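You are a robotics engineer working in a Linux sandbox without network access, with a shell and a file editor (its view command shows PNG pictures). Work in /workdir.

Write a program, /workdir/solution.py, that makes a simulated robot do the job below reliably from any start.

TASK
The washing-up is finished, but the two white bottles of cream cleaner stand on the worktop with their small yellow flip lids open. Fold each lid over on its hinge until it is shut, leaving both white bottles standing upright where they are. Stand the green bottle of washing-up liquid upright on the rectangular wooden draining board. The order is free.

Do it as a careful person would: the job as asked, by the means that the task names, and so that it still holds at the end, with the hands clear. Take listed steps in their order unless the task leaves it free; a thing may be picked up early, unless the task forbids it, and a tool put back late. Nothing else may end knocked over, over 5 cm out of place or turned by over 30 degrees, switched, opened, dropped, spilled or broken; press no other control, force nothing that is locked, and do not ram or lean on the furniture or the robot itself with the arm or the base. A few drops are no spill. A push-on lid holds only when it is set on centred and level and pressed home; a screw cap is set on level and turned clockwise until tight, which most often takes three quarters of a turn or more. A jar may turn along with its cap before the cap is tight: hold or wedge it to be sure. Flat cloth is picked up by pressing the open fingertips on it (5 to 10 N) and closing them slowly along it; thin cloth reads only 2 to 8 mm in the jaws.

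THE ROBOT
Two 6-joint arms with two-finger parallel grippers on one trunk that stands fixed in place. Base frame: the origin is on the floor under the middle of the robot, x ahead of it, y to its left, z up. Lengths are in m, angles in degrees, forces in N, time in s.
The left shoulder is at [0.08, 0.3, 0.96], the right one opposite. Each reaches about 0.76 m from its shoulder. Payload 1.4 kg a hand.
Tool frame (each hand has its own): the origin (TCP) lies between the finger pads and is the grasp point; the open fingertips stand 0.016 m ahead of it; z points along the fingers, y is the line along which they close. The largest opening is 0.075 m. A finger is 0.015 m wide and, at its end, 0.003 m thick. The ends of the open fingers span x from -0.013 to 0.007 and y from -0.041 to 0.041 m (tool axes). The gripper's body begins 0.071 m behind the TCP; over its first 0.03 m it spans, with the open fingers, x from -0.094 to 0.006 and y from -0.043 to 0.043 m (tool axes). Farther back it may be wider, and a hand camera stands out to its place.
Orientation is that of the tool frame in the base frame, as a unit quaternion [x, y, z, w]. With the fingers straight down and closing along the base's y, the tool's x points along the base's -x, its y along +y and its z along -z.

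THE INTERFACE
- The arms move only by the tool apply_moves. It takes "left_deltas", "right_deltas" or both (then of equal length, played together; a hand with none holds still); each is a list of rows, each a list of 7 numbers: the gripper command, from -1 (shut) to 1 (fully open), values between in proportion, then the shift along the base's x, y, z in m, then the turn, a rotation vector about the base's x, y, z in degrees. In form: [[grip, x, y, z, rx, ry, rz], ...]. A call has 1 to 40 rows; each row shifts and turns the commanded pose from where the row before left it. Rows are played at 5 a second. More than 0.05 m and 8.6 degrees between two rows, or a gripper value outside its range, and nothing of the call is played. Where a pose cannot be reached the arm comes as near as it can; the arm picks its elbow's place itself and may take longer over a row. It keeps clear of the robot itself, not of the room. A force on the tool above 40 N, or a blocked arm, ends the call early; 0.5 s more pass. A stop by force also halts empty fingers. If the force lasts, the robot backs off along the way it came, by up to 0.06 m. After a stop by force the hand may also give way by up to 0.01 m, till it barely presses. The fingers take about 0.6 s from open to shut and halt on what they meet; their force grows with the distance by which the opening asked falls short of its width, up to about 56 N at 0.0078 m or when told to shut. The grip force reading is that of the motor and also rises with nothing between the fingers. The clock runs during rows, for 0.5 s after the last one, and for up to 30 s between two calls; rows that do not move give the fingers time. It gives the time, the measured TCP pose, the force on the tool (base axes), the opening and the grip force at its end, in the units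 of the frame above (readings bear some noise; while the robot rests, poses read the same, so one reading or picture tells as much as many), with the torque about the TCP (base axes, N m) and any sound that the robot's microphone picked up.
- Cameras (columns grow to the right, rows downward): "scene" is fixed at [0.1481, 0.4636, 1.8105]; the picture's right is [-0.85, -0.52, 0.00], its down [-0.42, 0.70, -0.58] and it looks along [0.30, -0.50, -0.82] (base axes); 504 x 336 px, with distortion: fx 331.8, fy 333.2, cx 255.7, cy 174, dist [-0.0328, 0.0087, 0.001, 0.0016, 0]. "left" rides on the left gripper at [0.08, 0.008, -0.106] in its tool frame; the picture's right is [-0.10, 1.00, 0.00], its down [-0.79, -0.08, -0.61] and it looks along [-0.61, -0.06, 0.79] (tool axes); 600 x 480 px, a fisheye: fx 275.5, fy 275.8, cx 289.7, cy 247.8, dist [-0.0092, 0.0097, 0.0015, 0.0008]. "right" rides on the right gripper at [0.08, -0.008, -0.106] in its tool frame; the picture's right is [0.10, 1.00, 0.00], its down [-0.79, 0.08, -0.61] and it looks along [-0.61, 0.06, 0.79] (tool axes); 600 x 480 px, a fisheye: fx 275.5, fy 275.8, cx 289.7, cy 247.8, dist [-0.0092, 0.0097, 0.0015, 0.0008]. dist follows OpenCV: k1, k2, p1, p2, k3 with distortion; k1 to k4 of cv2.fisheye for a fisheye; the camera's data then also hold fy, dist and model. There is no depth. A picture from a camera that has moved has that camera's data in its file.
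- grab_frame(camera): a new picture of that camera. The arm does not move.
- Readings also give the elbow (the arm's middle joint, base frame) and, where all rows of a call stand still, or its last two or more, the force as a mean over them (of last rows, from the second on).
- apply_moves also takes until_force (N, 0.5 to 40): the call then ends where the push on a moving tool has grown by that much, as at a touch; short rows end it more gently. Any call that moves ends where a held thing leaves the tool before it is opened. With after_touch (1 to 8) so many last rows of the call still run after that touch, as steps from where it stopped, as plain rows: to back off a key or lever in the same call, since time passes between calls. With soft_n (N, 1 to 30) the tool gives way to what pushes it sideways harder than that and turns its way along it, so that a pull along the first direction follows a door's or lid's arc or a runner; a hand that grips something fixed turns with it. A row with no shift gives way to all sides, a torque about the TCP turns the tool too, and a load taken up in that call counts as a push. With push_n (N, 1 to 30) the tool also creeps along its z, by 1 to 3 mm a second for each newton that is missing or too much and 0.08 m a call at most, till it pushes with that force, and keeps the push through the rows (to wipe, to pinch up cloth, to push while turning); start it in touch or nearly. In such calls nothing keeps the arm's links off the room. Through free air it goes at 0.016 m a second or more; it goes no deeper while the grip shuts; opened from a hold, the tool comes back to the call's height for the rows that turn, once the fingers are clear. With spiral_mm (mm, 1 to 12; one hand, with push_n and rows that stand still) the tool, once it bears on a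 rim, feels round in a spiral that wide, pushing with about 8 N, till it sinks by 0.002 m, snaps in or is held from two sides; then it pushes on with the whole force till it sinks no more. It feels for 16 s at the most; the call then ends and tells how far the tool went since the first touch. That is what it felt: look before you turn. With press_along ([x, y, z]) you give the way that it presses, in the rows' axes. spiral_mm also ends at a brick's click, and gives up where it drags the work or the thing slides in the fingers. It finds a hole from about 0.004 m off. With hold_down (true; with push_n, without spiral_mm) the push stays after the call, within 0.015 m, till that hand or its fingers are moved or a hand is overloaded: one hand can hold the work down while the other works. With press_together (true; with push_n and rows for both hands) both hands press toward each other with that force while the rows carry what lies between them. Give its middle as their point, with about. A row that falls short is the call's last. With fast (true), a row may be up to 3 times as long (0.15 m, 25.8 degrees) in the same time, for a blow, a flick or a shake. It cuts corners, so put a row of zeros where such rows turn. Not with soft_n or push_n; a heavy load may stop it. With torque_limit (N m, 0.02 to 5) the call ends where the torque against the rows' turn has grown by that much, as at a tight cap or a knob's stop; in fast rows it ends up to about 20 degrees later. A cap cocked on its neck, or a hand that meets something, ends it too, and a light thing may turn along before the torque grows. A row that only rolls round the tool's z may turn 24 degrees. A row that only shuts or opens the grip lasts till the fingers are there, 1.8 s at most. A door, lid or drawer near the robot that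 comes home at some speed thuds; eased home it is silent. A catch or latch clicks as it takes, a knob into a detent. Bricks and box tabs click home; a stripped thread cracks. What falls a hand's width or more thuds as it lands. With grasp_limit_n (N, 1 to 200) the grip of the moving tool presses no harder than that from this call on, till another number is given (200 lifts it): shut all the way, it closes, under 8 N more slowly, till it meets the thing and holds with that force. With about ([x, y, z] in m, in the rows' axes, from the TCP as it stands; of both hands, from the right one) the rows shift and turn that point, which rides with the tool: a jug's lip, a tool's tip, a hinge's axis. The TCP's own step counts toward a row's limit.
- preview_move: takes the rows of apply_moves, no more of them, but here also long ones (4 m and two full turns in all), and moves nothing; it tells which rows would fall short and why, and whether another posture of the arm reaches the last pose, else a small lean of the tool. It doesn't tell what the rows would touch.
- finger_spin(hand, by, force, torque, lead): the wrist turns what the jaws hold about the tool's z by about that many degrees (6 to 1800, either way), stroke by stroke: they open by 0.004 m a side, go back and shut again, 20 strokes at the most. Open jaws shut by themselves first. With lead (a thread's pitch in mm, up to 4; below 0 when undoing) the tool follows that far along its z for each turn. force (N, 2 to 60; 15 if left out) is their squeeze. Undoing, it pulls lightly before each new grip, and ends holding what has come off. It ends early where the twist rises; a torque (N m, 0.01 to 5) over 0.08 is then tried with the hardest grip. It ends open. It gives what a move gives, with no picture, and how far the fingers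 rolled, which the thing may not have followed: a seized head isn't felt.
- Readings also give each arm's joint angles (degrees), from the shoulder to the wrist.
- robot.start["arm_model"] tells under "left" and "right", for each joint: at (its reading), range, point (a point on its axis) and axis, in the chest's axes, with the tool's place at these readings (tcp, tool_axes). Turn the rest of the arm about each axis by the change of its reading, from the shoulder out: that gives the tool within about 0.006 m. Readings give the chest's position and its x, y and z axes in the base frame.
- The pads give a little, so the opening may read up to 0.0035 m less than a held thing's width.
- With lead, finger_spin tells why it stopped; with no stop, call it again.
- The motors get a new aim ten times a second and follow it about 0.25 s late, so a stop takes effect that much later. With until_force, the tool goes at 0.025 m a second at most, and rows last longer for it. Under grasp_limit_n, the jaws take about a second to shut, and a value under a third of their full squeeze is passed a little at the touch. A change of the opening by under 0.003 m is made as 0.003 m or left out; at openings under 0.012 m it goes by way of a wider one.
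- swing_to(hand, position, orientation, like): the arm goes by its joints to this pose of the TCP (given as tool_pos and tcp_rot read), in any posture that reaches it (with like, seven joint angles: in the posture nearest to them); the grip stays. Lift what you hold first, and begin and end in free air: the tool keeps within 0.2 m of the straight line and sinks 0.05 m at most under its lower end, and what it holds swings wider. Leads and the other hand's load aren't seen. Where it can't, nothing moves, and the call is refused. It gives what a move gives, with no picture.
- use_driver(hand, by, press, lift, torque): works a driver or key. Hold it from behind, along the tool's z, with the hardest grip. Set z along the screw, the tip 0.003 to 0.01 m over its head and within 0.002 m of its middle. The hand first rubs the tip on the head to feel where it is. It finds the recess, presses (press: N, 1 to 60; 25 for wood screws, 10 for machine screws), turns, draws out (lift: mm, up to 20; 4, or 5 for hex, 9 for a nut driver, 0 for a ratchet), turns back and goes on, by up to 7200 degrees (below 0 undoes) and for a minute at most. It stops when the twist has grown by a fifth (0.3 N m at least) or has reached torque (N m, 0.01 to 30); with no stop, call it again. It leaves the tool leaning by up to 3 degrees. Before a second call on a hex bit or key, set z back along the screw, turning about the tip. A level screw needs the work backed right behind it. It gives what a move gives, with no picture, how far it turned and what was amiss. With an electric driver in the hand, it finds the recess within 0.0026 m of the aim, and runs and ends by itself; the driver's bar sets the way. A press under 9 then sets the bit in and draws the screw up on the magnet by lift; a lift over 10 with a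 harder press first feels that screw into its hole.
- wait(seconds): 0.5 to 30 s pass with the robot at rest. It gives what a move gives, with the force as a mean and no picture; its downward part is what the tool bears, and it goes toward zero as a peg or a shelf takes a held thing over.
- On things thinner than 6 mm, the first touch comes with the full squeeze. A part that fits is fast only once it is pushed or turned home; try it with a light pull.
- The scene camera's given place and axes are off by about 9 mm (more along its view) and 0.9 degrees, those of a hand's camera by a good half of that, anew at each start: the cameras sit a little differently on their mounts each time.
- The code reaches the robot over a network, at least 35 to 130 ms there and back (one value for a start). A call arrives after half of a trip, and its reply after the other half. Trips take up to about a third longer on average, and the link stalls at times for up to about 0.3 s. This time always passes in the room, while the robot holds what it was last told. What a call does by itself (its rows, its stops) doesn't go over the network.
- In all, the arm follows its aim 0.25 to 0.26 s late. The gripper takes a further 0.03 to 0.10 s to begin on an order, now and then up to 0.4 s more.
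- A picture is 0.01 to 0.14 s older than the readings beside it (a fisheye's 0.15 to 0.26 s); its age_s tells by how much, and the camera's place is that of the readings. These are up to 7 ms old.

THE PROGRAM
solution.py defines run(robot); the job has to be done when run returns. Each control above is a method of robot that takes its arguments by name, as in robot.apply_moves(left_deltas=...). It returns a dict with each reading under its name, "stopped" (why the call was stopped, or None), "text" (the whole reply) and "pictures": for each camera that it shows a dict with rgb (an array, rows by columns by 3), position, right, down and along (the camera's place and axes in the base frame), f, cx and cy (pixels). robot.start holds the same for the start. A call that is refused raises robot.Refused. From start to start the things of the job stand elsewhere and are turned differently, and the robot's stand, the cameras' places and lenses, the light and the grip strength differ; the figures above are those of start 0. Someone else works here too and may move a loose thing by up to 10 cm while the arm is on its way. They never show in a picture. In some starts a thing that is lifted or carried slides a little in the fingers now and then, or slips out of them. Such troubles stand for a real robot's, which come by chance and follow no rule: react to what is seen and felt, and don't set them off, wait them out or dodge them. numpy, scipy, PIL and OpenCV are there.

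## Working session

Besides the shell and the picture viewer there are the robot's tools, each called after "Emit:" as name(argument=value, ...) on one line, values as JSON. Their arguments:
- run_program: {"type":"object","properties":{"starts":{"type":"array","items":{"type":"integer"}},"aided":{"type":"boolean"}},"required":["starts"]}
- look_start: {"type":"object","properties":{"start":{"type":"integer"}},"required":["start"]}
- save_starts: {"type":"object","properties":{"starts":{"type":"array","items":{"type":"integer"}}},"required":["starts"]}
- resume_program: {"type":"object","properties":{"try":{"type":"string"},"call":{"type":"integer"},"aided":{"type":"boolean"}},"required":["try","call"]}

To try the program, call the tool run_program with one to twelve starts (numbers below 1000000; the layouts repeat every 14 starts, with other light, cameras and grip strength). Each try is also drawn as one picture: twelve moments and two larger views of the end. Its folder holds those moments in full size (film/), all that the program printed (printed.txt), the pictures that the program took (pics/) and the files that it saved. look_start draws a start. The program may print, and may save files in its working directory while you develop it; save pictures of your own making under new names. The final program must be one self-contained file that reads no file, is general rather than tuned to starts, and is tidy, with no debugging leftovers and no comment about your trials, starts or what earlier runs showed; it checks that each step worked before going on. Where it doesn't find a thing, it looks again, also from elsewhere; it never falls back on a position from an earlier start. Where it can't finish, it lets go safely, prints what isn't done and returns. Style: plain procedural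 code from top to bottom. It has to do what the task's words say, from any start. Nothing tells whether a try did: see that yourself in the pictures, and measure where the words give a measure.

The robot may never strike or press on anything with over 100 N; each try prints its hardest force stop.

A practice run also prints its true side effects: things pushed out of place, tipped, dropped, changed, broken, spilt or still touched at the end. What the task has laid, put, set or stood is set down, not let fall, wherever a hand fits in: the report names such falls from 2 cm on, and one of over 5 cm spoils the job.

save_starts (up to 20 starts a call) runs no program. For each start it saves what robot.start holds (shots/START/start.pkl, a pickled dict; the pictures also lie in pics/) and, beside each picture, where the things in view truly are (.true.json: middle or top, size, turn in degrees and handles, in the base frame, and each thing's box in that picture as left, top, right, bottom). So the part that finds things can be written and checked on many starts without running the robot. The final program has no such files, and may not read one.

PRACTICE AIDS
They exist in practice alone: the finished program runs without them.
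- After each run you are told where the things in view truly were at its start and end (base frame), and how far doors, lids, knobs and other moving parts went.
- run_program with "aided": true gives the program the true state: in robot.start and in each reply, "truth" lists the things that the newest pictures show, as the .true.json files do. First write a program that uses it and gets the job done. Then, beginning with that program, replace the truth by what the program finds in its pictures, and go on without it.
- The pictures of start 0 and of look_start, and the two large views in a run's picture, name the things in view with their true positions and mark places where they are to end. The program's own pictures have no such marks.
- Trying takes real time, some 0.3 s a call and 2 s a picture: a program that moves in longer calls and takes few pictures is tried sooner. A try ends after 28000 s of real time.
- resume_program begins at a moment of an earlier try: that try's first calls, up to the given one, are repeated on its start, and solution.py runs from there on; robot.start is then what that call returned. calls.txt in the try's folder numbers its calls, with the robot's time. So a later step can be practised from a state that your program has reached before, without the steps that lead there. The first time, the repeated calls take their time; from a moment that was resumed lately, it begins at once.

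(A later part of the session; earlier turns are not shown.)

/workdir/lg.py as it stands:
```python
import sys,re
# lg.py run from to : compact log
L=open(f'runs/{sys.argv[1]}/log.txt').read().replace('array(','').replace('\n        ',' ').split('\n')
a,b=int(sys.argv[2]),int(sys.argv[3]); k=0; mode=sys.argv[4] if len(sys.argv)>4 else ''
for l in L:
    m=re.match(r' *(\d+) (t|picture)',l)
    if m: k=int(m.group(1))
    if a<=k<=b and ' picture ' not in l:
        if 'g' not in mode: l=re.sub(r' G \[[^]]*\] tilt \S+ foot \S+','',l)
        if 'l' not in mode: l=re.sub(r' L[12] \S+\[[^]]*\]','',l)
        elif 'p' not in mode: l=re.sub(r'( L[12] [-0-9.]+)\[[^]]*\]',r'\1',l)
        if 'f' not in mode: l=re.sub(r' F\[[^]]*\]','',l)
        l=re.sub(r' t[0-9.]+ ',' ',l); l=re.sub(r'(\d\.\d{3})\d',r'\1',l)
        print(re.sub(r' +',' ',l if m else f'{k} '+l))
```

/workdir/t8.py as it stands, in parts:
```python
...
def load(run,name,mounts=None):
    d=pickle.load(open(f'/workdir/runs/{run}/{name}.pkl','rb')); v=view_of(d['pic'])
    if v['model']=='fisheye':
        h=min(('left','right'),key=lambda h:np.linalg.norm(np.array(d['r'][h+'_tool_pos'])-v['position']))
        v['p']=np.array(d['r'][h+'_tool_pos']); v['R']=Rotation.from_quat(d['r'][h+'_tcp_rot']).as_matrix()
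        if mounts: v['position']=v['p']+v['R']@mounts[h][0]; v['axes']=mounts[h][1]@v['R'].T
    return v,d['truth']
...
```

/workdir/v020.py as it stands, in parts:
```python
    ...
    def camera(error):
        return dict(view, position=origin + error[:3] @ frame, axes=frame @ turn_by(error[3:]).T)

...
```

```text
truly, at the start (base frame, m): cream cleaner flip lid middle [0.467, 0.1, 1.122], turned to 120.0 degrees (shut 0.0, open 150.0); second cream cleaner flip lid middle [0.447, -0.1, 1.122], turned to 120.0 degrees (shut 0.0, open 150.0); washing-up liquid middle [0.455, -0.308, 1.013], turned -20.0 degrees; draining board middle [0.7, -0.16, 0.91], turned -90.0 degrees; cream cleaner middle [0.48, -0.1, 1.003], turned 90.0 degrees; magnetic card middle [0.407, -0.498, 1.13], turned -180.0 degrees; magnetic card middle [0.491, -0.498, 1.135], turned 180.0 degrees; cream cleaner middle [0.5, 0.1, 1.003], turned 90.0 degrees; magnetic note pad middle [0.426, -0.498, 1.291], turned -180.0 degrees; magnetic card middle [0.652, -0.498, 1.121], turned 180.0 degrees; wooden spatula middle [0.652, -0.053, 1.056], turned 164.0 degrees; magnetic landscape picture middle [0.568, -0.498, 1.274], turned -180.0 degrees; end top drawer middle [0.56, -0.177, 0.735], slid to 0.0 (shut 0.0, open 0.4); enamel jug middle [0.656, -0.08, 1.02], turned -148.0 degrees; pastry brush middle [0.701, -0.093, 1.05], turned -67.0 degrees; wooden spoon middle [0.705, -0.029, 1.06], turned 63.0 degrees
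truly, at the end (base frame, m): cream cleaner flip lid middle [0.467, 0.1, 1.122], turned to 120.0 degrees (shut 0.0, open 150.0); second cream cleaner flip lid middle [0.447, -0.1, 1.122], turned to 120.0 degrees (shut 0.0, open 150.0); washing-up liquid middle [0.455, -0.308, 1.013], turned -20.0 degrees; draining board middle [0.7, -0.16, 0.91], turned -90.0 degrees; cream cleaner middle [0.48, -0.1, 1.003], turned 90.0 degrees; magnetic card middle [0.407, -0.498, 1.13], turned -180.0 degrees; magnetic note pad middle [0.426, -0.498, 1.291], turned -180.0 degrees; cream cleaner middle [0.5, 0.1, 1.003], turned 90.0 degrees; magnetic card middle [0.491, -0.498, 1.135], turned 180.0 degrees; magnetic card middle [0.395, -0.498, 1.425], turned -180.0 degrees; magnetic landscape picture middle [0.568, -0.498, 1.274], turned -180.0 degrees; wooden spatula middle [0.652, -0.053, 1.056], turned 164.0 degrees; magnetic card middle [0.408, -0.498, 1.506], turned -180.0 degrees; pastry brush middle [0.701, -0.093, 1.05], turned -67.0 degrees; enamel jug middle [0.656, -0.08, 1.02], turned -148.0 degrees
truly, parts that move: cream cleaner flip lid turns from 0 (shut) to 150 (open) degrees: 120 at the start, 120 to 120 on the way, 120 at the end; second cream cleaner flip lid turns from 0 (shut) to 150 (open) degrees: 120 at the start, 120 to 120 on the way, 120 at the end; end top drawer slides from 0 (shut) to 400 (open) mm: 0 at the start, 0 to 0 on the way, 0 at the end
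Traceback (most recent call last):
  File "solution.py", line 685, in run
    _run(_Spy(robot))
    ~~~~^^^^^^^^^^^^^
  File "solution.py", line 634, in run
    standing, whites = stand_green(left, right)
                       ~~~~~~~~~~~^^^^^^^^^^^^^
  File "solution.py", line 530, in stand_green
    green, found, board = survey(left, right, foot, misses)
                          ~~~~~~^^^^^^^^^^^^^^^^^^^^^^^^^^^
  File "solution.py", line 451, in survey
    greens = [find_green(view, [0.55, -0.1, height], [0.3, 0.6, 0.06 * (view["model"] == "fisheye")])
              ~~~~~~~~~~^^^^^^^^^^^^^^^^^^^^^^^^^^^^^^^^^^^^^^^^^^^^^^^^^^^^^^^^^^^^^^^^^^^^^^^^^^^^^
  File "solution.py", line 679, in g
    out = f(*a, **k); note("    ", f.__name__, out[1] if f.__name__ == "camera_mount" else out); return out
  File "solution.py", line 271, in find_green
    if np.all(np.abs(start - near) < np.add(span, 0.01))]
                     ~~~~~~^~~~~~
TypeError: unsupported operand type(s) for -: 'list' and 'list'

start 24: the program crashed; ended at 14 s after 13 calls; force stops 0; side effects: none; picture: runs/020_start24/film.png
truly, at the start (base frame, m): cream cleaner flip lid middle [0.517, 0.149, 1.122], turned to 120.0 degrees (shut 0.0, open 150.0); second cream cleaner flip lid middle [0.497, -0.051, 1.122], turned to 120.0 degrees (shut 0.0, open 150.0); washing-up liquid middle [0.412, -0.22, 1.012], turned 46.0 degrees; draining board middle [0.75, -0.111, 0.91], turned -90.0 degrees; magnetic card middle [0.457, -0.398, 1.13], turned -180.0 degrees; magnetic card middle [0.541, -0.398, 1.135], turned 180.0 degrees; magnetic card middle [0.702, -0.398, 1.121], turned 180.0 degrees; cream cleaner middle [0.53, -0.051, 1.003], turned 90.0 degrees; magnetic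 note pad middle [0.476, -0.398, 1.291], turned -180.0 degrees; magnetic landscape picture middle [0.618, -0.398, 1.274], turned -180.0 degrees; cream cleaner middle [0.55, 0.149, 1.003], turned 90.0 degrees; wooden spatula middle [0.702, -0.004, 1.056], turned 164.0 degrees; pastry brush middle [0.751, -0.044, 1.05], turned -67.0 degrees; enamel jug middle [0.706, -0.031, 1.02], turned -148.0 degrees; end top drawer middle [0.61, -0.077, 0.735], slid to 0.0 (shut 0.0, open 0.4); magnetic card middle [0.831, -0.398, 1.222], turned -180.0 degrees
truly, at the end (base frame, m): cream cleaner flip lid middle [0.517, 0.149, 1.122], turned to 120.0 degrees (shut 0.0, open 150.0); second cream cleaner flip lid middle [0.497, -0.051, 1.122], turned to 120.0 degrees (shut 0.0, open 150.0); washing-up liquid middle [0.412, -0.22, 1.012], turned 46.0 degrees; draining board middle [0.75, -0.111, 0.91], turned -90.0 degrees; magnetic card middle [0.457, -0.398, 1.13], turned -180.0 degrees; magnetic note pad middle [0.476, -0.398, 1.291], turned -180.0 degrees; magnetic card middle [0.541, -0.398, 1.135], turned 180.0 degrees; magnetic card middle [0.445, -0.398, 1.425], turned -180.0 degrees; cream cleaner middle [0.55, 0.149, 1.003], turned 90.0 degrees; cream cleaner middle [0.53, -0.051, 1.003], turned 90.0 degrees; magnetic landscape picture middle [0.618, -0.398, 1.274], turned -180.0 degrees; magnetic card middle [0.458, -0.398, 1.506], turned -180.0 degrees; magnetic card middle [0.57, -0.398, 1.491], turned -180.0 degrees
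truly, parts that move: cream cleaner flip lid turns from 0 (shut) to 150 (open) degrees: 120 at the start, 120 to 120 on the way, 120 at the end; second cream cleaner flip lid turns from 0 (shut) to 150 (open) degrees: 120 at the start, 120 to 120 on the way, 120 at the end; end top drawer slides from 0 (shut) to 400 (open) mm: 0 at the start, 0 to 0 on the way, 0 at the end; microwave timer turns from 0 (shut) to 280 (open) degrees: 0 at the start, 0 to 0 on the way, 0 at the end
Traceback (most recent call last):
  File "solution.py", line 685, in run
    _run(_Spy(robot))
    ~~~~^^^^^^^^^^^^^
  File "solution.py", line 634, in run
    standing, whites = stand_green(left, right)
                       ~~~~~~~~~~~^^^^^^^^^^^^^
  File "solution.py", line 530, in stand_green
    green, found, board = survey(left, right, foot, misses)
                          ~~~~~~^^^^^^^^^^^^^^^^^^^^^^^^^^^
  File "solution.py", line 451, in survey
    greens = [find_green(view, [0.55, -0.1, height], [0.3, 0.6, 0.06 * (view["model"] == "fisheye")])
              ~~~~~~~~~~^^^^^^^^^^^^^^^^^^^^^^^^^^^^^^^^^^^^^^^^^^^^^^^^^^^^^^^^^^^^^^^^^^^^^^^^^^^^^
  File "solution.py", line 679, in g
    out = f(*a, **k); note("    ", f.__name__, out[1] if f.__name__ == "camera_mount" else out); return out
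  File "solution.py", line 271, in find_green
    if np.all(np.abs(start - near) < np.add(span, 0.01))]
                     ~~~~~~^~~~~~
TypeError: unsupported operand type(s) for -: 'list' and 'list'

start 25: the program crashed; ended at 13 s after 12 calls; force stops 0; side effects: none; picture: runs/020_start25/film.png
truly, at the start (base frame, m): cream cleaner flip lid middle [0.517, 0.351, 1.122], turned to 120.0 degrees (shut 0.0, open 150.0); second cream cleaner flip lid middle [0.497, 0.151, 1.122], turned to 120.0 degrees (shut 0.0, open 150.0); washing-up liquid middle [0.497, -0.141, 1.012], turned 98.0 degrees; draining board middle [0.75, 0.091, 0.91], turned -90.0 degrees; cream cleaner middle [0.55, 0.351, 1.003], turned 90.0 degrees; cream cleaner middle [0.53, 0.151, 1.003], turned 90.0 degrees; magnetic card middle [0.457, -0.498, 1.13], turned -180.0 degrees; end top drawer middle [0.61, -0.177, 0.735], slid to 0.0 (shut 0.0, open 0.4); magnetic card middle [0.541, -0.498, 1.135], turned 180.0 degrees; sink cupboard right door middle [0.423, 0.298, 0.481], turned to 0.0 degrees (shut 0.0, open 100.0); wooden spatula middle [0.702, 0.198, 1.056], turned 164.0 degrees
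truly, at the end (base frame, m): cream cleaner flip lid middle [0.517, 0.351, 1.122], turned to 120.0 degrees (shut 0.0, open 150.0); second cream cleaner flip lid middle [0.497, 0.151, 1.122], turned to 120.0 degrees (shut 0.0, open 150.0); washing-up liquid middle [0.497, -0.141, 1.012], turned 98.0 degrees; draining board middle [0.75, 0.091, 0.91], turned -90.0 degrees; cream cleaner middle [0.55, 0.351, 1.003], turned 90.0 degrees; cream cleaner middle [0.53, 0.151, 1.003], turned 90.0 degrees; magnetic card middle [0.457, -0.498, 1.13], turned -180.0 degrees; magnetic note pad middle [0.476, -0.498, 1.291], turned -180.0 degrees; magnetic card middle [0.541, -0.498, 1.135], turned 180.0 degrees; magnetic card middle [0.445, -0.498, 1.425], turned -180.0 degrees; magnetic landscape picture middle [0.618, -0.498, 1.274], turned -180.0 degrees; magnetic card middle [0.458, -0.498, 1.506], turned -180.0 degrees
truly, parts that move: cream cleaner flip lid turns from 0 (shut) to 150 (open) degrees: 120 at the start, 120 to 120 on the way, 120 at the end; second cream cleaner flip lid turns from 0 (shut) to 150 (open) degrees: 120 at the start, 120 to 120 on the way, 120 at the end; end top drawer slides from 0 (shut) to 400 (open) mm: 0 at the start, 0 to 0 on the way, 0 at the end; sink cupboard right door turns from 0 (shut) to 100 (open) degrees: 0 at the start, 0 to 0 on the way, 0 at the end
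Traceback (most recent call last):
  File "solution.py", line 685, in run
    _run(_Spy(robot))
    ~~~~^^^^^^^^^^^^^
  File "solution.py", line 634, in run
    standing, whites = stand_green(left, right)
                       ~~~~~~~~~~~^^^^^^^^^^^^^
  File "solution.py", line 530, in stand_green
    green, found, board = survey(left, right, foot, misses)
                          ~~~~~~^^^^^^^^^^^^^^^^^^^^^^^^^^^
  File "solution.py", line 451, in survey
    greens = [find_green(view, [0.55, -0.1, height], [0.3, 0.6, 0.06 * (view["model"] == "fisheye")])
              ~~~~~~~~~~^^^^^^^^^^^^^^^^^^^^^^^^^^^^^^^^^^^^^^^^^^^^^^^^^^^^^^^^^^^^^^^^^^^^^^^^^^^^^
  File "solution.py", line 679, in g
    out = f(*a, **k); note("    ", f.__name__, out[1] if f.__name__ == "camera_mount" else out); return out
  File "solution.py", line 271, in find_green
    if np.all(np.abs(start - near) < np.add(span, 0.01))]
                     ~~~~~~^~~~~~
TypeError: unsupported operand type(s) for -: 'list' and 'list'

start 26: the program crashed; ended at 13 s after 12 calls; force stops 0; side effects: none; picture: runs/020_start26/film.png
truly, at the start (base frame, m): cream cleaner flip lid middle [0.517, 0.023, 1.122], turned to 120.0 degrees (shut 0.0, open 150.0); second cream cleaner flip lid middle [0.497, -0.177, 1.122], turned to 120.0 degrees (shut 0.0, open 150.0); washing-up liquid middle [0.437, -0.333, 1.012], turned 117.0 degrees; draining board middle [0.75, -0.237, 0.91], turned -90.0 degrees; cream cleaner middle [0.53, -0.177, 1.003], turned 90.0 degrees; end top drawer middle [0.61, -0.177, 0.735], slid to 0.0 (shut 0.0, open 0.4); cream cleaner middle [0.55, 0.023, 1.003], turned 90.0 degrees; magnetic card middle [0.457, -0.498, 1.13], turned -180.0 degrees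; sink cupboard right door middle [0.423, 0.298, 0.481], turned to 0.0 degrees (shut 0.0, open 100.0); magnetic card middle [0.541, -0.498, 1.135], turned 180.0 degrees
truly, at the end (base frame, m): cream cleaner flip lid middle [0.517, 0.023, 1.122], turned to 120.0 degrees (shut 0.0, open 150.0); second cream cleaner flip lid middle [0.497, -0.177, 1.122], turned to 120.0 degrees (shut 0.0, open 150.0); washing-up liquid middle [0.437, -0.333, 1.012], turned 117.0 degrees; draining board middle [0.75, -0.237, 0.91], turned -90.0 degrees; cream cleaner middle [0.53, -0.177, 1.003], turned 90.0 degrees; magnetic card middle [0.457, -0.498, 1.13], turned -180.0 degrees; magnetic note pad middle [0.476, -0.498, 1.291], turned -180.0 degrees; magnetic card middle [0.445, -0.498, 1.425], turned -180.0 degrees; magnetic card middle [0.541, -0.498, 1.135], turned 180.0 degrees; cream cleaner middle [0.55, 0.023, 1.003], turned 90.0 degrees; microwave timer middle [0.558, -0.203, 1.573], turned to 0.0 degrees (shut 0.0, open 280.0); magnetic landscape picture middle [0.618, -0.498, 1.274], turned -180.0 degrees; wooden spatula middle [0.702, -0.13, 1.056], turned 164.0 degrees; magnetic card middle [0.458, -0.498, 1.506], turned -180.0 degrees
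truly, parts that move: cream cleaner flip lid turns from 0 (shut) to 150 (open) degrees: 120 at the start, 120 to 120 on the way, 120 at the end; second cream cleaner flip lid turns from 0 (shut) to 150 (open) degrees: 120 at the start, 120 to 120 on the way, 120 at the end; end top drawer slides from 0 (shut) to 400 (open) mm: 0 at the start, 0 to 0 on the way, 0 at the end; sink cupboard right door turns from 0 (shut) to 100 (open) degrees: 0 at the start, 0 to 0 on the way, 0 at the end; microwave timer turns from 0 (shut) to 280 (open) degrees: 0 at the start, 0 to 0 on the way, 0 at the end
Traceback (most recent call last):
  File "solution.py", line 685, in run
    _run(_Spy(robot))
    ~~~~^^^^^^^^^^^^^
  File "solution.py", line 634, in run
    standing, whites = stand_green(left, right)
                       ~~~~~~~~~~~^^^^^^^^^^^^^
  File "solution.py", line 530, in stand_green
    green, found, board = survey(left, right, foot, misses)
                          ~~~~~~^^^^^^^^^^^^^^^^^^^^^^^^^^^
  File "solution.py", line 451, in survey
    greens = [find_green(view, [0.55, -0.1, height], [0.3, 0.6, 0.06 * (view["model"] == "fisheye")])
              ~~~~~~~~~~^^^^^^^^^^^^^^^^^^^^^^^^^^^^^^^^^^^^^^^^^^^^^^^^^^^^^^^^^^^^^^^^^^^^^^^^^^^^^
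  File "solution.py", line 679, in g
    out = f(*a, **k); note("    ", f.__name__, out[1] if f.__name__ == "camera_mount" else out); return out
  File "solution.py", line 271, in find_green
    if np.all(np.abs(start - near) < np.add(span, 0.01))]
                     ~~~~~~^~~~~~
TypeError: unsupported operand type(s) for -: 'list' and 'list'

start 27: the program crashed; ended at 14 s after 12 calls; force stops 0; side effects: none; picture: runs/020_start27/film.png
truly, at the start (base frame, m): cream cleaner flip lid middle [0.517, 0.087, 1.122], turned to 120.0 degrees (shut 0.0, open 150.0); second cream cleaner flip lid middle [0.497, -0.113, 1.122], turned to 120.0 degrees (shut 0.0, open 150.0); washing-up liquid middle [0.404, -0.269, 1.012], turned -59.0 degrees; draining board middle [0.75, -0.173, 0.91], turned -90.0 degrees; cream cleaner middle [0.55, 0.087, 1.003], turned 90.0 degrees; cream cleaner middle [0.53, -0.113, 1.003], turned 90.0 degrees; end top drawer middle [0.61, -0.177, 0.735], slid to 0.0 (shut 0.0, open 0.4); sink cupboard right door middle [0.423, 0.298, 0.481], turned to 0.0 degrees (shut 0.0, open 100.0)
truly, at the end (base frame, m): cream cleaner flip lid middle [0.517, 0.087, 1.122], turned to 120.0 degrees (shut 0.0, open 150.0); second cream cleaner flip lid middle [0.497, -0.113, 1.122], turned to 120.0 degrees (shut 0.0, open 150.0); washing-up liquid middle [0.404, -0.269, 1.012], turned -59.0 degrees; draining board middle [0.75, -0.173, 0.91], turned -90.0 degrees; cream cleaner middle [0.53, -0.113, 1.003], turned 90.0 degrees; magnetic card middle [0.457, -0.498, 1.13], turned -180.0 degrees; magnetic note pad middle [0.476, -0.498, 1.291], turned -180.0 degrees; cream cleaner middle [0.55, 0.087, 1.003], turned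 90.0 degrees; magnetic card middle [0.445, -0.498, 1.425], turned -180.0 degrees; magnetic card middle [0.541, -0.498, 1.135], turned 180.0 degrees; microwave timer middle [0.558, -0.203, 1.573], turned to 0.0 degrees (shut 0.0, open 280.0); magnetic landscape picture middle [0.618, -0.498, 1.274], turned -180.0 degrees; magnetic card middle [0.458, -0.498, 1.506], turned -180.0 degrees
truly, parts that move: cream cleaner flip lid turns from 0 (shut) to 150 (open) degrees: 120 at the start, 120 to 120 on the way, 120 at the end; second cream cleaner flip lid turns from 0 (shut) to 150 (open) degrees: 120 at the start, 120 to 120 on the way, 120 at the end; end top drawer slides from 0 (shut) to 400 (open) mm: 0 at the start, 0 to 0 on the way, 0 at the end; sink cupboard right door turns from 0 (shut) to 100 (open) degrees: 0 at the start, 0 to 0 on the way, 0 at the end; microwave timer turns from 0 (shut) to 280 (open) degrees: 0 at the start, 0 to 0 on the way, 0 at the end
Traceback (most recent call last):
  File "solution.py", line 685, in run
    _run(_Spy(robot))
    ~~~~^^^^^^^^^^^^^
  File "solution.py", line 634, in run
    standing, whites = stand_green(left, right)
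                       ~~~~~~~~~~~^^^^^^^^^^^^^
  File "solution.py", line 530, in stand_green
    green, found, board = survey(left, right, foot, misses)
                          ~~~~~~^^^^^^^^^^^^^^^^^^^^^^^^^^^
  File "solution.py", line 451, in survey
    greens = [find_green(view, [0.55, -0.1, height], [0.3, 0.6, 0.06 * (view["model"] == "fisheye")])
              ~~~~~~~~~~^^^^^^^^^^^^^^^^^^^^^^^^^^^^^^^^^^^^^^^^^^^^^^^^^^^^^^^^^^^^^^^^^^^^^^^^^^^^^
  File "solution.py", line 679, in g
    out = f(*a, **k); note("    ", f.__name__, out[1] if f.__name__ == "camera_mount" else out); return out
  File "solution.py", line 271, in find_green
    if np.all(np.abs(start - near) < np.add(span, 0.01))]
                     ~~~~~~^~~~~~
TypeError: unsupported operand type(s) for -: 'list' and 'list'
```

```bash
cd /workdir && sed -i 's/if np.all(np.abs(start - near) < np.add(span, 0.01))\]/if np.all(np.abs(np.subtract(start, near)) < np.add(span, 0.01))]/' p1.py && cat > smoke.py <<'EOF'
# smoke.py [run] : runs solution.py against a perfect arm that replays the stored pictures of a run
import sys,glob,pickle,os,runpy,numpy as np,collections
from scipy.spatial.transform import Rotation as Ro
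run=sys.argv[1] if len(sys.argv)>1 else '019_start5'
P=[(int(f.split('/v')[-1][:-4]),pickle.load(open(f,'rb'))) for f in glob.glob(f'/workdir/runs/{run}/v*.pkl')]; P.sort(key=lambda x:x[0])
def cam(d):
    if d['pic']['model']!='fisheye': return 'scene'
    return min(('left','right'),key=lambda h:np.linalg.norm(np.array(d['r'][h+'_tool_pos'])-d['pic']['position']))
class Robot:
    def __init__(s):
        s.r={'stopped':None,'time':0}; s.k=0; s.n=0; s.carried=False
        for h,y in(('left',.3),('right',-.3)): s.r.update({h+'_tool_pos':[.306,y,.886],h+'_tcp_rot':[0,1,0,0],h+'_grip_width':.075,h+'_wrist_force':[0,0,0],h+'_grasp_force':0})
        s.start=dict(s.r)
    def apply_moves(s,**k):
        s.n+=1; s.r['heard']='click' if k.get('fast') else None
        for h in('left','right'):
            for row in k.get(h+'_deltas',[]):
                f=3 if k.get('fast') else 1
                assert len(row)==7 and np.linalg.norm(row[1:4])<=.05*f and np.linalg.norm(row[4:])<=8.6*f and len(k[h+'_deltas'])<=40,row
                p=np.array(s.r[h+'_tool_pos'])+row[1:4]; s.r[h+'_tool_pos']=list(p)
                s.r[h+'_tcp_rot']=list((Ro.from_rotvec(row[4:],degrees=True)*Ro.from_quat(s.r[h+'_tcp_rot'])).as_quat())
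                s.r[h+'_grip_width']=.029 if row[0]==-1 else .0375*(row[0]+1)
        return dict(s.r)
    def grab_frame(s,camera):
        def cost(kd):
            k,d=kd
            c=0.0002*abs(k-s.k-1)+(0.01 if k<s.k else 0)
            if camera!='scene': c+=np.linalg.norm(np.array(d['r'][camera+'_tool_pos'])-s.r[camera+'_tool_pos'])+abs(d['r'][camera+'_grip_width']-s.r[camera+'_grip_width'])
            return c
        k,d=min([x for x in P if cam(x[1])==camera],key=cost); s.k=k; print(camera[0]+str(k),end=' ',flush=True)
        pic=dict(d['pic'])
        if camera!='scene': pic['position']=np.array(pic['position'])-d['r'][camera+'_tool_pos']+s.r[camera+'_tool_pos']
        return {'pictures':{camera:pic}}
os.makedirs('/tmp/smoke',exist_ok=True); os.chdir('/tmp/smoke')
r=Robot(); runpy.run_path('/workdir/solution.py')['run'](r); print('\nsmoke done',r.n,'moves')
EOF
cat p1.py p2.py dbg.py > solution.py; cp solution.py v020.py; time OMP_NUM_THREADS=1 python3 smoke.py
```

```text
r8 s9 l10 r12 r14 r16 r18 r20 r25 r25 r25 r27 r29 r31 r33 r35 r48 s49 l50 r52 l55 l57 l65 l71 r75 r77 r85 r91 
smoke done 89 moves
real	0m18.300s
user	0m17.310s
sys	0m0.655s
```

Emit:
run_program(starts=[14,16,18,21,24,26,27,25], aided=true)

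```text
start 14: the program ran to its end; ended at 269 s after 225 calls; force stops 0; side effects: none; picture: runs/021_start14/film.png
truly, at the start (base frame, m): cream cleaner flip lid middle [0.517, 0.148, 1.122], turned to 120.0 degrees (shut 0.0, open 150.0); second cream cleaner flip lid middle [0.497, -0.052, 1.122], turned to 120.0 degrees (shut 0.0, open 150.0); washing-up liquid middle [0.523, -0.231, 1.012], turned 124.0 degrees; draining board middle [0.75, -0.112, 0.91], turned -90.0 degrees; cream cleaner middle [0.55, 0.148, 1.003], turned 90.0 degrees; end top drawer middle [0.61, -0.377, 0.735], slid to 0.0 (shut 0.0, open 0.4); cream cleaner middle [0.53, -0.052, 1.003], turned 90.0 degrees
truly, at the end (base frame, m): cream cleaner flip lid middle [0.55, 0.148, 1.11], turned to -0.0 degrees (shut 0.0, open 150.0); second cream cleaner flip lid middle [0.53, -0.052, 1.11], turned to -0.0 degrees (shut 0.0, open 150.0); washing-up liquid middle [0.736, -0.196, 1.032], turned 121.0 degrees; draining board middle [0.75, -0.112, 0.91], turned -90.0 degrees; cream cleaner middle [0.55, 0.148, 1.003], turned 90.0 degrees; cream cleaner middle [0.53, -0.052, 1.003], turned 90.0 degrees
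truly, parts that move: cream cleaner flip lid turns from 0 (shut) to 150 (open) degrees: 120 at the start, -0 to 120 on the way, -0 at the end; second cream cleaner flip lid turns from 0 (shut) to 150 (open) degrees: 120 at the start, -0 to 120 on the way, -0 at the end; end top drawer slides from 0 (shut) to 400 (open) mm: 0 at the start, 0 to 0 on the way, 0 at the end; worktop light switch turns from -10 (shut) to 10 (open) degrees: 10 at the start, 10 to 10 on the way, 10 at the end

start 16: the program ran to its end; ended at 138 s after 115 calls; force stops 0; side effects: none; picture: runs/021_start16/film.png
truly, at the start (base frame, m): cream cleaner flip lid middle [0.517, 0.047, 1.122], turned to 120.0 degrees (shut 0.0, open 150.0); second cream cleaner flip lid middle [0.497, -0.153, 1.122], turned to 120.0 degrees (shut 0.0, open 150.0); washing-up liquid middle [0.54, -0.318, 1.012], turned 2.0 degrees; draining board middle [0.75, -0.213, 0.91], turned -90.0 degrees; cream cleaner middle [0.53, -0.153, 1.003], turned 90.0 degrees; magnetic card middle [0.457, -0.498, 1.13], turned -180.0 degrees; end top drawer middle [0.61, -0.177, 0.735], slid to 0.0 (shut 0.0, open 0.4); cream cleaner middle [0.55, 0.047, 1.003], turned 90.0 degrees; magnetic card middle [0.541, -0.498, 1.135], turned 180.0 degrees; sink cupboard right door middle [0.423, 0.298, 0.481], turned to 0.0 degrees (shut 0.0, open 100.0)
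truly, at the end (base frame, m): cream cleaner flip lid middle [0.55, 0.047, 1.11], turned to -0.0 degrees (shut 0.0, open 150.0); second cream cleaner flip lid middle [0.531, -0.153, 1.11], turned to -0.0 degrees (shut 0.0, open 150.0); washing-up liquid middle [0.734, -0.303, 1.033], turned 1.0 degrees; draining board middle [0.75, -0.213, 0.91], turned -90.0 degrees; magnetic card middle [0.457, -0.498, 1.13], turned -180.0 degrees; cream cleaner middle [0.53, -0.153, 1.003], turned 90.0 degrees; magnetic note pad middle [0.476, -0.498, 1.291], turned -180.0 degrees; magnetic card middle [0.541, -0.498, 1.135], turned 180.0 degrees; cream cleaner middle [0.55, 0.047, 1.003], turned 90.0 degrees; magnetic card middle [0.445, -0.498, 1.425], turned -180.0 degrees; magnetic landscape picture middle [0.618, -0.498, 1.274], turned -180.0 degrees
truly, parts that move: cream cleaner flip lid turns from 0 (shut) to 150 (open) degrees: 120 at the start, -0 to 120 on the way, -0 at the end; second cream cleaner flip lid turns from 0 (shut) to 150 (open) degrees: 120 at the start, -0 to 120 on the way, -0 at the end; end top drawer slides from 0 (shut) to 400 (open) mm: 0 at the start, 0 to 0 on the way, 0 at the end; sink cupboard right door turns from 0 (shut) to 100 (open) degrees: 0 at the start, 0 to 0 on the way, 0 at the end; microwave timer turns from 0 (shut) to 280 (open) degrees: 0 at the start, 0 to 0 on the way, 0 at the end; worktop light switch turns from -10 (shut) to 10 (open) degrees: 10 at the start, 10 to 10 on the way, 10 at the end

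start 18: the program ran to its end; ended at 122 s after 101 calls; force stops 0; side effects: none; picture: runs/021_start18/film.png
truly, at the start (base frame, m): cream cleaner flip lid middle [0.517, 0.141, 1.122], turned to 120.0 degrees (shut 0.0, open 150.0); second cream cleaner flip lid middle [0.497, -0.059, 1.122], turned to 120.0 degrees (shut 0.0, open 150.0); washing-up liquid middle [0.514, -0.214, 1.012], turned -156.0 degrees; draining board middle [0.75, -0.119, 0.91], turned -90.0 degrees; magnetic card middle [0.457, -0.398, 1.13], turned -180.0 degrees; cream cleaner middle [0.55, 0.141, 1.003], turned 90.0 degrees; cream cleaner middle [0.53, -0.059, 1.003], turned 90.0 degrees; magnetic card middle [0.541, -0.398, 1.135], turned 180.0 degrees; end top drawer middle [0.61, -0.077, 0.735], slid to 0.0 (shut 0.0, open 0.4); sink cupboard right door middle [0.423, 0.398, 0.481], turned to 0.0 degrees (shut 0.0, open 100.0)
truly, at the end (base frame, m): cream cleaner flip lid middle [0.55, 0.141, 1.11], turned to -0.0 degrees (shut 0.0, open 150.0); second cream cleaner flip lid middle [0.53, -0.059, 1.11], turned to -0.0 degrees (shut 0.0, open 150.0); washing-up liquid middle [0.725, -0.214, 1.033], turned -158.0 degrees; draining board middle [0.75, -0.119, 0.91], turned -90.0 degrees; magnetic card middle [0.457, -0.398, 1.13], turned -180.0 degrees; magnetic note pad middle [0.476, -0.398, 1.291], turned -180.0 degrees; magnetic card middle [0.541, -0.398, 1.135], turned 180.0 degrees; cream cleaner middle [0.55, 0.141, 1.003], turned 90.0 degrees; magnetic card middle [0.445, -0.398, 1.425], turned -180.0 degrees; cream cleaner middle [0.53, -0.059, 1.003], turned 90.0 degrees; magnetic landscape picture middle [0.618, -0.398, 1.274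], turned -180.0 degrees; magnetic card middle [0.458, -0.398, 1.506], turned -180.0 degrees
truly, parts that move: cream cleaner flip lid turns from 0 (shut) to 150 (open) degrees: 120 at the start, -0 to 120 on the way, -0 at the end; second cream cleaner flip lid turns from 0 (shut) to 150 (open) degrees: 120 at the start, -0 to 120 on the way, -0 at the end; end top drawer slides from 0 (shut) to 400 (open) mm: 0 at the start, 0 to 0 on the way, 0 at the end; sink cupboard right door turns from 0 (shut) to 100 (open) degrees: 0 at the start, 0 to 0 on the way, 0 at the end; microwave timer turns from 0 (shut) to 280 (open) degrees: 0 at the start, 0 to 0 on the way, 0 at the end; worktop light switch turns from -10 (shut) to 10 (open) degrees: 10 at the start, 10 to 10 on the way, 10 at the end

start 21: the program ran to its end; ended at 139 s after 118 calls; force stops 0; side effects: none; picture: runs/021_start21/film.png
truly, at the start (base frame, m): cream cleaner flip lid middle [0.517, 0.21, 1.122], turned to 120.0 degrees (shut 0.0, open 150.0); second cream cleaner flip lid middle [0.497, 0.01, 1.122], turned to 120.0 degrees (shut 0.0, open 150.0); washing-up liquid middle [0.459, -0.127, 1.012], turned -64.0 degrees; draining board middle [0.75, -0.05, 0.91], turned -90.0 degrees; cream cleaner middle [0.55, 0.21, 1.003], turned 90.0 degrees; end top drawer middle [0.61, -0.277, 0.735], slid to 0.0 (shut 0.0, open 0.4); cream cleaner middle [0.53, 0.01, 1.003], turned 90.0 degrees; magnetic card middle [0.457, -0.598, 1.13], turned -180.0 degrees; sink cupboard right door middle [0.423, 0.198, 0.481], turned to 0.0 degrees (shut 0.0, open 100.0)
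truly, at the end (base frame, m): cream cleaner flip lid middle [0.55, 0.21, 1.11], turned to -0.0 degrees (shut 0.0, open 150.0); second cream cleaner flip lid middle [0.53, 0.01, 1.11], turned to -0.0 degrees (shut 0.0, open 150.0); washing-up liquid middle [0.718, -0.138, 1.032], turned -73.0 degrees; draining board middle [0.75, -0.05, 0.91], turned -90.0 degrees; cream cleaner middle [0.55, 0.21, 1.003], turned 90.0 degrees; magnetic card middle [0.457, -0.598, 1.13], turned -180.0 degrees; cream cleaner middle [0.53, 0.01, 1.003], turned 90.0 degrees; magnetic note pad middle [0.476, -0.598, 1.291], turned -180.0 degrees; magnetic card middle [0.541, -0.598, 1.135], turned 180.0 degrees
truly, parts that move: cream cleaner flip lid turns from 0 (shut) to 150 (open) degrees: 120 at the start, -0 to 120 on the way, -0 at the end; second cream cleaner flip lid turns from 0 (shut) to 150 (open) degrees: 120 at the start, -0 to 120 on the way, -0 at the end; end top drawer slides from 0 (shut) to 400 (open) mm: 0 at the start, 0 to 0 on the way, 0 at the end; sink cupboard right door turns from 0 (shut) to 100 (open) degrees: 0 at the start, 0 to 0 on the way, 0 at the end; microwave timer turns from 0 (shut) to 280 (open) degrees: 0 at the start, 0 to 0 on the way, 0 at the end; worktop light switch turns from -10 (shut) to 10 (open) degrees: 10 at the start, 10 to 10 on the way, 10 at the end

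start 24: the program ran to its end; ended at 139 s after 120 calls; force stops 0; side effects: none; picture: runs/021_start24/film.png
truly, at the start (base frame, m): cream cleaner flip lid middle [0.517, 0.149, 1.122], turned to 120.0 degrees (shut 0.0, open 150.0); second cream cleaner flip lid middle [0.497, -0.051, 1.122], turned to 120.0 degrees (shut 0.0, open 150.0); washing-up liquid middle [0.412, -0.22, 1.012], turned 46.0 degrees; draining board middle [0.75, -0.111, 0.91], turned -90.0 degrees; magnetic card middle [0.457, -0.398, 1.13], turned -180.0 degrees; magnetic card middle [0.541, -0.398, 1.135], turned 180.0 degrees; magnetic card middle [0.702, -0.398, 1.121], turned 180.0 degrees; cream cleaner middle [0.53, -0.051, 1.003], turned 90.0 degrees; magnetic note pad middle [0.476, -0.398, 1.291], turned -180.0 degrees; magnetic landscape picture middle [0.618, -0.398, 1.274], turned -180.0 degrees; cream cleaner middle [0.55, 0.149, 1.003], turned 90.0 degrees; wooden spatula middle [0.702, -0.004, 1.056], turned 164.0 degrees; pastry brush middle [0.751, -0.044, 1.05], turned -67.0 degrees; enamel jug middle [0.706, -0.031, 1.02], turned -148.0 degrees; end top drawer middle [0.61, -0.077, 0.735], slid to 0.0 (shut 0.0, open 0.4); magnetic card middle [0.831, -0.398, 1.222], turned -180.0 degrees
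truly, at the end (base frame, m): cream cleaner flip lid middle [0.55, 0.149, 1.11], turned to -0.0 degrees (shut 0.0, open 150.0); second cream cleaner flip lid middle [0.53, -0.051, 1.11], turned to -0.0 degrees (shut 0.0, open 150.0); washing-up liquid middle [0.727, -0.217, 1.033], turned 41.0 degrees; draining board middle [0.75, -0.111, 0.91], turned -90.0 degrees; magnetic card middle [0.457, -0.398, 1.13], turned -180.0 degrees; magnetic note pad middle [0.476, -0.398, 1.291], turned -180.0 degrees; magnetic card middle [0.541, -0.398, 1.135], turned 180.0 degrees; cream cleaner middle [0.55, 0.149, 1.003], turned 90.0 degrees; magnetic card middle [0.445, -0.398, 1.425], turned -180.0 degrees; cream cleaner middle [0.53, -0.051, 1.003], turned 90.0 degrees; magnetic landscape picture middle [0.618, -0.398, 1.274], turned -180.0 degrees; magnetic card middle [0.458, -0.398, 1.506], turned -180.0 degrees
truly, parts that move: cream cleaner flip lid turns from 0 (shut) to 150 (open) degrees: 120 at the start, -0 to 120 on the way, -0 at the end; second cream cleaner flip lid turns from 0 (shut) to 150 (open) degrees: 120 at the start, -0 to 120 on the way, -0 at the end; end top drawer slides from 0 (shut) to 400 (open) mm: 0 at the start, 0 to 0 on the way, 0 at the end; microwave timer turns from 0 (shut) to 280 (open) degrees: 0 at the start, 0 to 0 on the way, 0 at the end; worktop light switch turns from -10 (shut) to 10 (open) degrees: 10 at the start, 10 to 10 on the way, 10 at the end

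start 26: the program ran to its end; ended at 140 s after 127 calls; force stops 0; side effects: none; picture: runs/021_start26/film.png
truly, at the start (base frame, m): cream cleaner flip lid middle [0.517, 0.023, 1.122], turned to 120.0 degrees (shut 0.0, open 150.0); second cream cleaner flip lid middle [0.497, -0.177, 1.122], turned to 120.0 degrees (shut 0.0, open 150.0); washing-up liquid middle [0.437, -0.333, 1.012], turned 117.0 degrees; draining board middle [0.75, -0.237, 0.91], turned -90.0 degrees; cream cleaner middle [0.53, -0.177, 1.003], turned 90.0 degrees; end top drawer middle [0.61, -0.177, 0.735], slid to 0.0 (shut 0.0, open 0.4); cream cleaner middle [0.55, 0.023, 1.003], turned 90.0 degrees; magnetic card middle [0.457, -0.498, 1.13], turned -180.0 degrees; sink cupboard right door middle [0.423, 0.298, 0.481], turned to 0.0 degrees (shut 0.0, open 100.0); magnetic card middle [0.541, -0.498, 1.135], turned 180.0 degrees
truly, at the end (base frame, m): cream cleaner flip lid middle [0.55, 0.023, 1.11], turned to -0.0 degrees (shut 0.0, open 150.0); second cream cleaner flip lid middle [0.53, -0.177, 1.11], turned to -0.0 degrees (shut 0.0, open 150.0); washing-up liquid middle [0.713, -0.35, 1.032], turned 117.0 degrees; draining board middle [0.75, -0.237, 0.91], turned -90.0 degrees; magnetic card middle [0.457, -0.498, 1.13], turned -180.0 degrees; cream cleaner middle [0.53, -0.177, 1.003], turned 90.0 degrees; magnetic note pad middle [0.476, -0.498, 1.291], turned -180.0 degrees; magnetic card middle [0.541, -0.498, 1.135], turned 180.0 degrees; magnetic card middle [0.445, -0.498, 1.425], turned -180.0 degrees; cream cleaner middle [0.55, 0.023, 1.003], turned 90.0 degrees; magnetic landscape picture middle [0.618, -0.498, 1.274],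 turned -180.0 degrees
truly, parts that move: cream cleaner flip lid turns from 0 (shut) to 150 (open) degrees: 120 at the start, -0 to 120 on the way, -0 at the end; second cream cleaner flip lid turns from 0 (shut) to 150 (open) degrees: 120 at the start, -0 to 120 on the way, -0 at the end; end top drawer slides from 0 (shut) to 400 (open) mm: 0 at the start, 0 to 0 on the way, 0 at the end; sink cupboard right door turns from 0 (shut) to 100 (open) degrees: 0 at the start, 0 to 0 on the way, 0 at the end; microwave timer turns from 0 (shut) to 280 (open) degrees: 0 at the start, 0 to 0 on the way, 0 at the end

start 27: the program ran to its end; ended at 142 s after 120 calls; force stops 0; side effects: none; picture: runs/021_start27/film.png
truly, at the start (base frame, m): cream cleaner flip lid middle [0.517, 0.087, 1.122], turned to 120.0 degrees (shut 0.0, open 150.0); second cream cleaner flip lid middle [0.497, -0.113, 1.122], turned to 120.0 degrees (shut 0.0, open 150.0); washing-up liquid middle [0.404, -0.269, 1.012], turned -59.0 degrees; draining board middle [0.75, -0.173, 0.91], turned -90.0 degrees; cream cleaner middle [0.55, 0.087, 1.003], turned 90.0 degrees; cream cleaner middle [0.53, -0.113, 1.003], turned 90.0 degrees; end top drawer middle [0.61, -0.177, 0.735], slid to 0.0 (shut 0.0, open 0.4); sink cupboard right door middle [0.423, 0.298, 0.481], turned to 0.0 degrees (shut 0.0, open 100.0)
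truly, at the end (base frame, m): cream cleaner flip lid middle [0.55, 0.087, 1.11], turned to -0.0 degrees (shut 0.0, open 150.0); second cream cleaner flip lid middle [0.53, -0.113, 1.11], turned to -0.0 degrees (shut 0.0, open 150.0); washing-up liquid middle [0.703, -0.264, 1.032], turned -60.0 degrees; draining board middle [0.75, -0.173, 0.91], turned -90.0 degrees; magnetic card middle [0.457, -0.498, 1.13], turned -180.0 degrees; magnetic note pad middle [0.476, -0.498, 1.291], turned -180.0 degrees; cream cleaner middle [0.53, -0.113, 1.003], turned 90.0 degrees; magnetic card middle [0.541, -0.498, 1.135], turned 180.0 degrees; cream cleaner middle [0.55, 0.087, 1.003], turned 90.0 degrees; magnetic card middle [0.445, -0.498, 1.425], turned -180.0 degrees; magnetic landscape picture middle [0.618, -0.498, 1.274], turned -180.0 degrees
truly, parts that move: cream cleaner flip lid turns from 0 (shut) to 150 (open) degrees: 120 at the start, -0 to 120 on the way, -0 at the end; second cream cleaner flip lid turns from 0 (shut) to 150 (open) degrees: 120 at the start, -0 to 120 on the way, -0 at the end; end top drawer slides from 0 (shut) to 400 (open) mm: 0 at the start, 0 to 0 on the way, 0 at the end; sink cupboard right door turns from 0 (shut) to 100 (open) degrees: 0 at the start, 0 to 0 on the way, 0 at the end; microwave timer turns from 0 (shut) to 280 (open) degrees: 0 at the start, 0 to 0 on the way, 0 at the end

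start 25: the program ran to its end; ended at 140 s after 121 calls; force stops 0; side effects: none; picture: runs/021_start25/film.png
truly, at the start (base frame, m): cream cleaner flip lid middle [0.517, 0.351, 1.122], turned to 120.0 degrees (shut 0.0, open 150.0); second cream cleaner flip lid middle [0.497, 0.151, 1.122], turned to 120.0 degrees (shut 0.0, open 150.0); washing-up liquid middle [0.497, -0.141, 1.012], turned 98.0 degrees; draining board middle [0.75, 0.091, 0.91], turned -90.0 degrees; cream cleaner middle [0.55, 0.351, 1.003], turned 90.0 degrees; cream cleaner middle [0.53, 0.151, 1.003], turned 90.0 degrees; magnetic card middle [0.457, -0.498, 1.13], turned -180.0 degrees; end top drawer middle [0.61, -0.177, 0.735], slid to 0.0 (shut 0.0, open 0.4); magnetic card middle [0.541, -0.498, 1.135], turned 180.0 degrees; sink cupboard right door middle [0.423, 0.298, 0.481], turned to 0.0 degrees (shut 0.0, open 100.0); wooden spatula middle [0.702, 0.198, 1.056], turned 164.0 degrees
truly, at the end (base frame, m): cream cleaner flip lid middle [0.55, 0.351, 1.11], turned to -0.0 degrees (shut 0.0, open 150.0); second cream cleaner flip lid middle [0.53, 0.151, 1.11], turned to -0.0 degrees (shut 0.0, open 150.0); washing-up liquid middle [0.706, -0.032, 1.032], turned 101.0 degrees; draining board middle [0.75, 0.091, 0.91], turned -90.0 degrees; magnetic card middle [0.457, -0.498, 1.13], turned -180.0 degrees; cream cleaner middle [0.55, 0.351, 1.003], turned 90.0 degrees; cream cleaner middle [0.53, 0.151, 1.003], turned 90.0 degrees; magnetic note pad middle [0.476, -0.498, 1.291], turned -180.0 degrees; magnetic card middle [0.541, -0.498, 1.135], turned 180.0 degrees; magnetic card middle [0.445, -0.498, 1.425], turned -180.0 degrees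; magnetic landscape picture middle [0.618, -0.498, 1.274], turned -180.0 degrees
truly, parts that move: cream cleaner flip lid turns from 0 (shut) to 150 (open) degrees: 120 at the start, -0 to 120 on the way, -0 at the end; second cream cleaner flip lid turns from 0 (shut) to 150 (open) degrees: 120 at the start, -0 to 120 on the way, -0 at the end; end top drawer slides from 0 (shut) to 400 (open) mm: 0 at the start, 0 to 0 on the way, 0 at the end; sink cupboard right door turns from 0 (shut) to 100 (open) degrees: 0 at the start, 0 to 0 on the way, 0 at the end; worktop light switch turns from -10 (shut) to 10 (open) degrees: 10 at the start, 10 to 10 on the way, 10 at the end
```

```bash
cd /workdir; python3 sm.py 021 | sed 's/stopped in row//g;s/(right hand)://g'; python3 lg.py 021_start14 20 40 g | cut -c1-170
```

```text
021_start14 mount0.84 S w28 37:[ 1  the arm was blocked] mount0.84 S w29 61:[ 1  the arm was blocked] mount0.87 S w28 84:[ 1  the arm was blocked] mount0.84 S w28 mount0.82 S l-60! r-60 S r-60 r-75! | 
021_start16 mount0.79 S w28 mount0.85 S mount0.88 mount0.70 l-60! r-60 r-75! | 
021_start18 S w28 51:[ 1  the arm was blocked] S l-60! r-60! | 
021_start21 mount0.83 S w30 mount0.84 72:nog S mount0.85 mount0.83 l-60 l-75! r-60! | 
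021_start24 S w29 76:nog S l-60 l-75! r-60! | 
021_start25 mount0.66 S w30 mount0.70 S l-60 l-75! l-60 l-75! | 
021_start26 mount0.88 S w30 S l-60! r-60 r-75 r-90 r-105! | 
021_start27 mount0.79 12:nog S w29 mount0.79 75:nog S l-60! r-60 r-75! | 
20 find_green [ 0.517 -0.230 1.118 1.698 -1.279 95.121]
 21 r n4 g-1.00 d[0 0 0] r[0 0 0] -> [ 0.521 -0.232 1.13 ] y8.7 d-0.5 r0.0 w0.028/56 G [0.523, -0.233, 1.013] tilt 1 foot 0.9
22 neck_depth 0.00800000000000021
 23 r n1 g-1.00 d[ 0 0 19] r[ 1 -4 0] -> [ 0.521 -0.232 1.131 ] y8.5 d-0.7 r0.0 w0.028/56 G [0.523, -0.233, 1.013] tilt 1 foot 0.9
 24 r n1 g-1.00 d[ 0 0 19] r[ 1 -4 0] -> [ 0.521 -0.231 1.131] y8.5 d-0.9 r0.0 w0.028/56 G [0.523, -0.233, 1.013] tilt 1 foot 0.9
 25 r n1 g-1.00 d[ 0 0 19] r[ 1 -4 0] -> [ 0.523 -0.231 1.132] y8.5 d-1.6 r-0.0 w0.028/56 G [0.526, -0.232, 1.013] tilt 1 foot 0.9
26 neck_depth 0.00800000000000021
 27 r n1 g-1.00 d[-1 0 13] r[0 1 0] -> [ 0.524 -0.231 1.136] y8.5 d-0.7 r0.0 w0.028/56 G [0.525, -0.232, 1.016] tilt 1 foot 0.903
 28 r n1 g-1.00 d[-1 0 13] r[0 1 0] -> [ 0.526 -0.232 1.148] y8.4 d-0.0 r0.1 w0.028/56 G [0.526, -0.232, 1.029] tilt 1 foot 0.915
 29 r n1 g-1.00 d[-1 0 13] r[0 1 0] -> [ 0.527 -0.231 1.161 ] y8.4 d0.8 r0.1 w0.028/56 G [0.525, -0.232, 1.041] tilt 2 foot 0.927
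 30 r n1 g-1.00 d[-6 -1 11] r[ 0 -1 0] -> [ 0.522 -0.232 1.173] y8.3 d-0.0 r0.0 w0.028/56 G [0.522, -0.233, 1.053] tilt 1 foot 0.939
31 neck_depth 0.00800000000000021
 32 r n1 g-1.00 d[14 3 0] r[0 0 0] -> [ 0.530 -0.230 1.180] y8.4 d-0.8 r0.0 w0.028/56 G [0.531, -0.231, 1.061] tilt 1 foot 0.948
 33 r n1 g-1.00 d[14 3 0] r[0 0 0] -> [ 0.544 -0.228 1.173] y8.5 d0.1 r0.1 w0.028/56 G [0.544, -0.23, 1.054] tilt 1 foot 0.94
 34 r n1 g-1.00 d[14 3 0] r[0 0 0] -> [ 0.558 -0.226 1.173] y8.4 d-0.0 r0.0 w0.028/56 G [0.558, -0.227, 1.054] tilt 1 foot 0.94
 35 r n1 g-1.00 d[ 6 2 -1] r[0 0 0] -> [ 0.565 -0.224 1.170] y8.4 d0.3 r0.0 w0.028/56 G [0.564, -0.226, 1.051] tilt 2 foot 0.937
36 neck_depth 0.00800000000000021
 37 r n1 g-1.00 d[14 2 1] r[0 0 0] -> [ 0.575 -0.223 1.130] y8.5 d7.8 r0.2 w0.028/56 stopped in row 1 (right hand): the arm was blocked; the commanded pose is now the mea
 38 r n4 g0.10 d[0 0 0] r[0 0 0] -> [ 0.581 -0.222 1.153] y8.5 d2.4 r0.1 w0.041/0 G [0.545, -0.223, 1.013] tilt 2 foot 0.9
 39 r n4 g1.00 d[0 0 0] r[0 0 0] -> [ 0.581 -0.221 1.159] y8.6 d1.6 r0.1 w0.075/0 G [0.539, -0.226, 1.013] tilt 1 foot 0.9
 40 r n10 g1.00 d[-238 -36 0] r[0 0 0] -> [ 0.341 -0.259 1.180] y8.4 d-0.9 r0.0 w0.075/0 G [0.541, -0.226, 1.013] tilt 0 foot 0.9
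```

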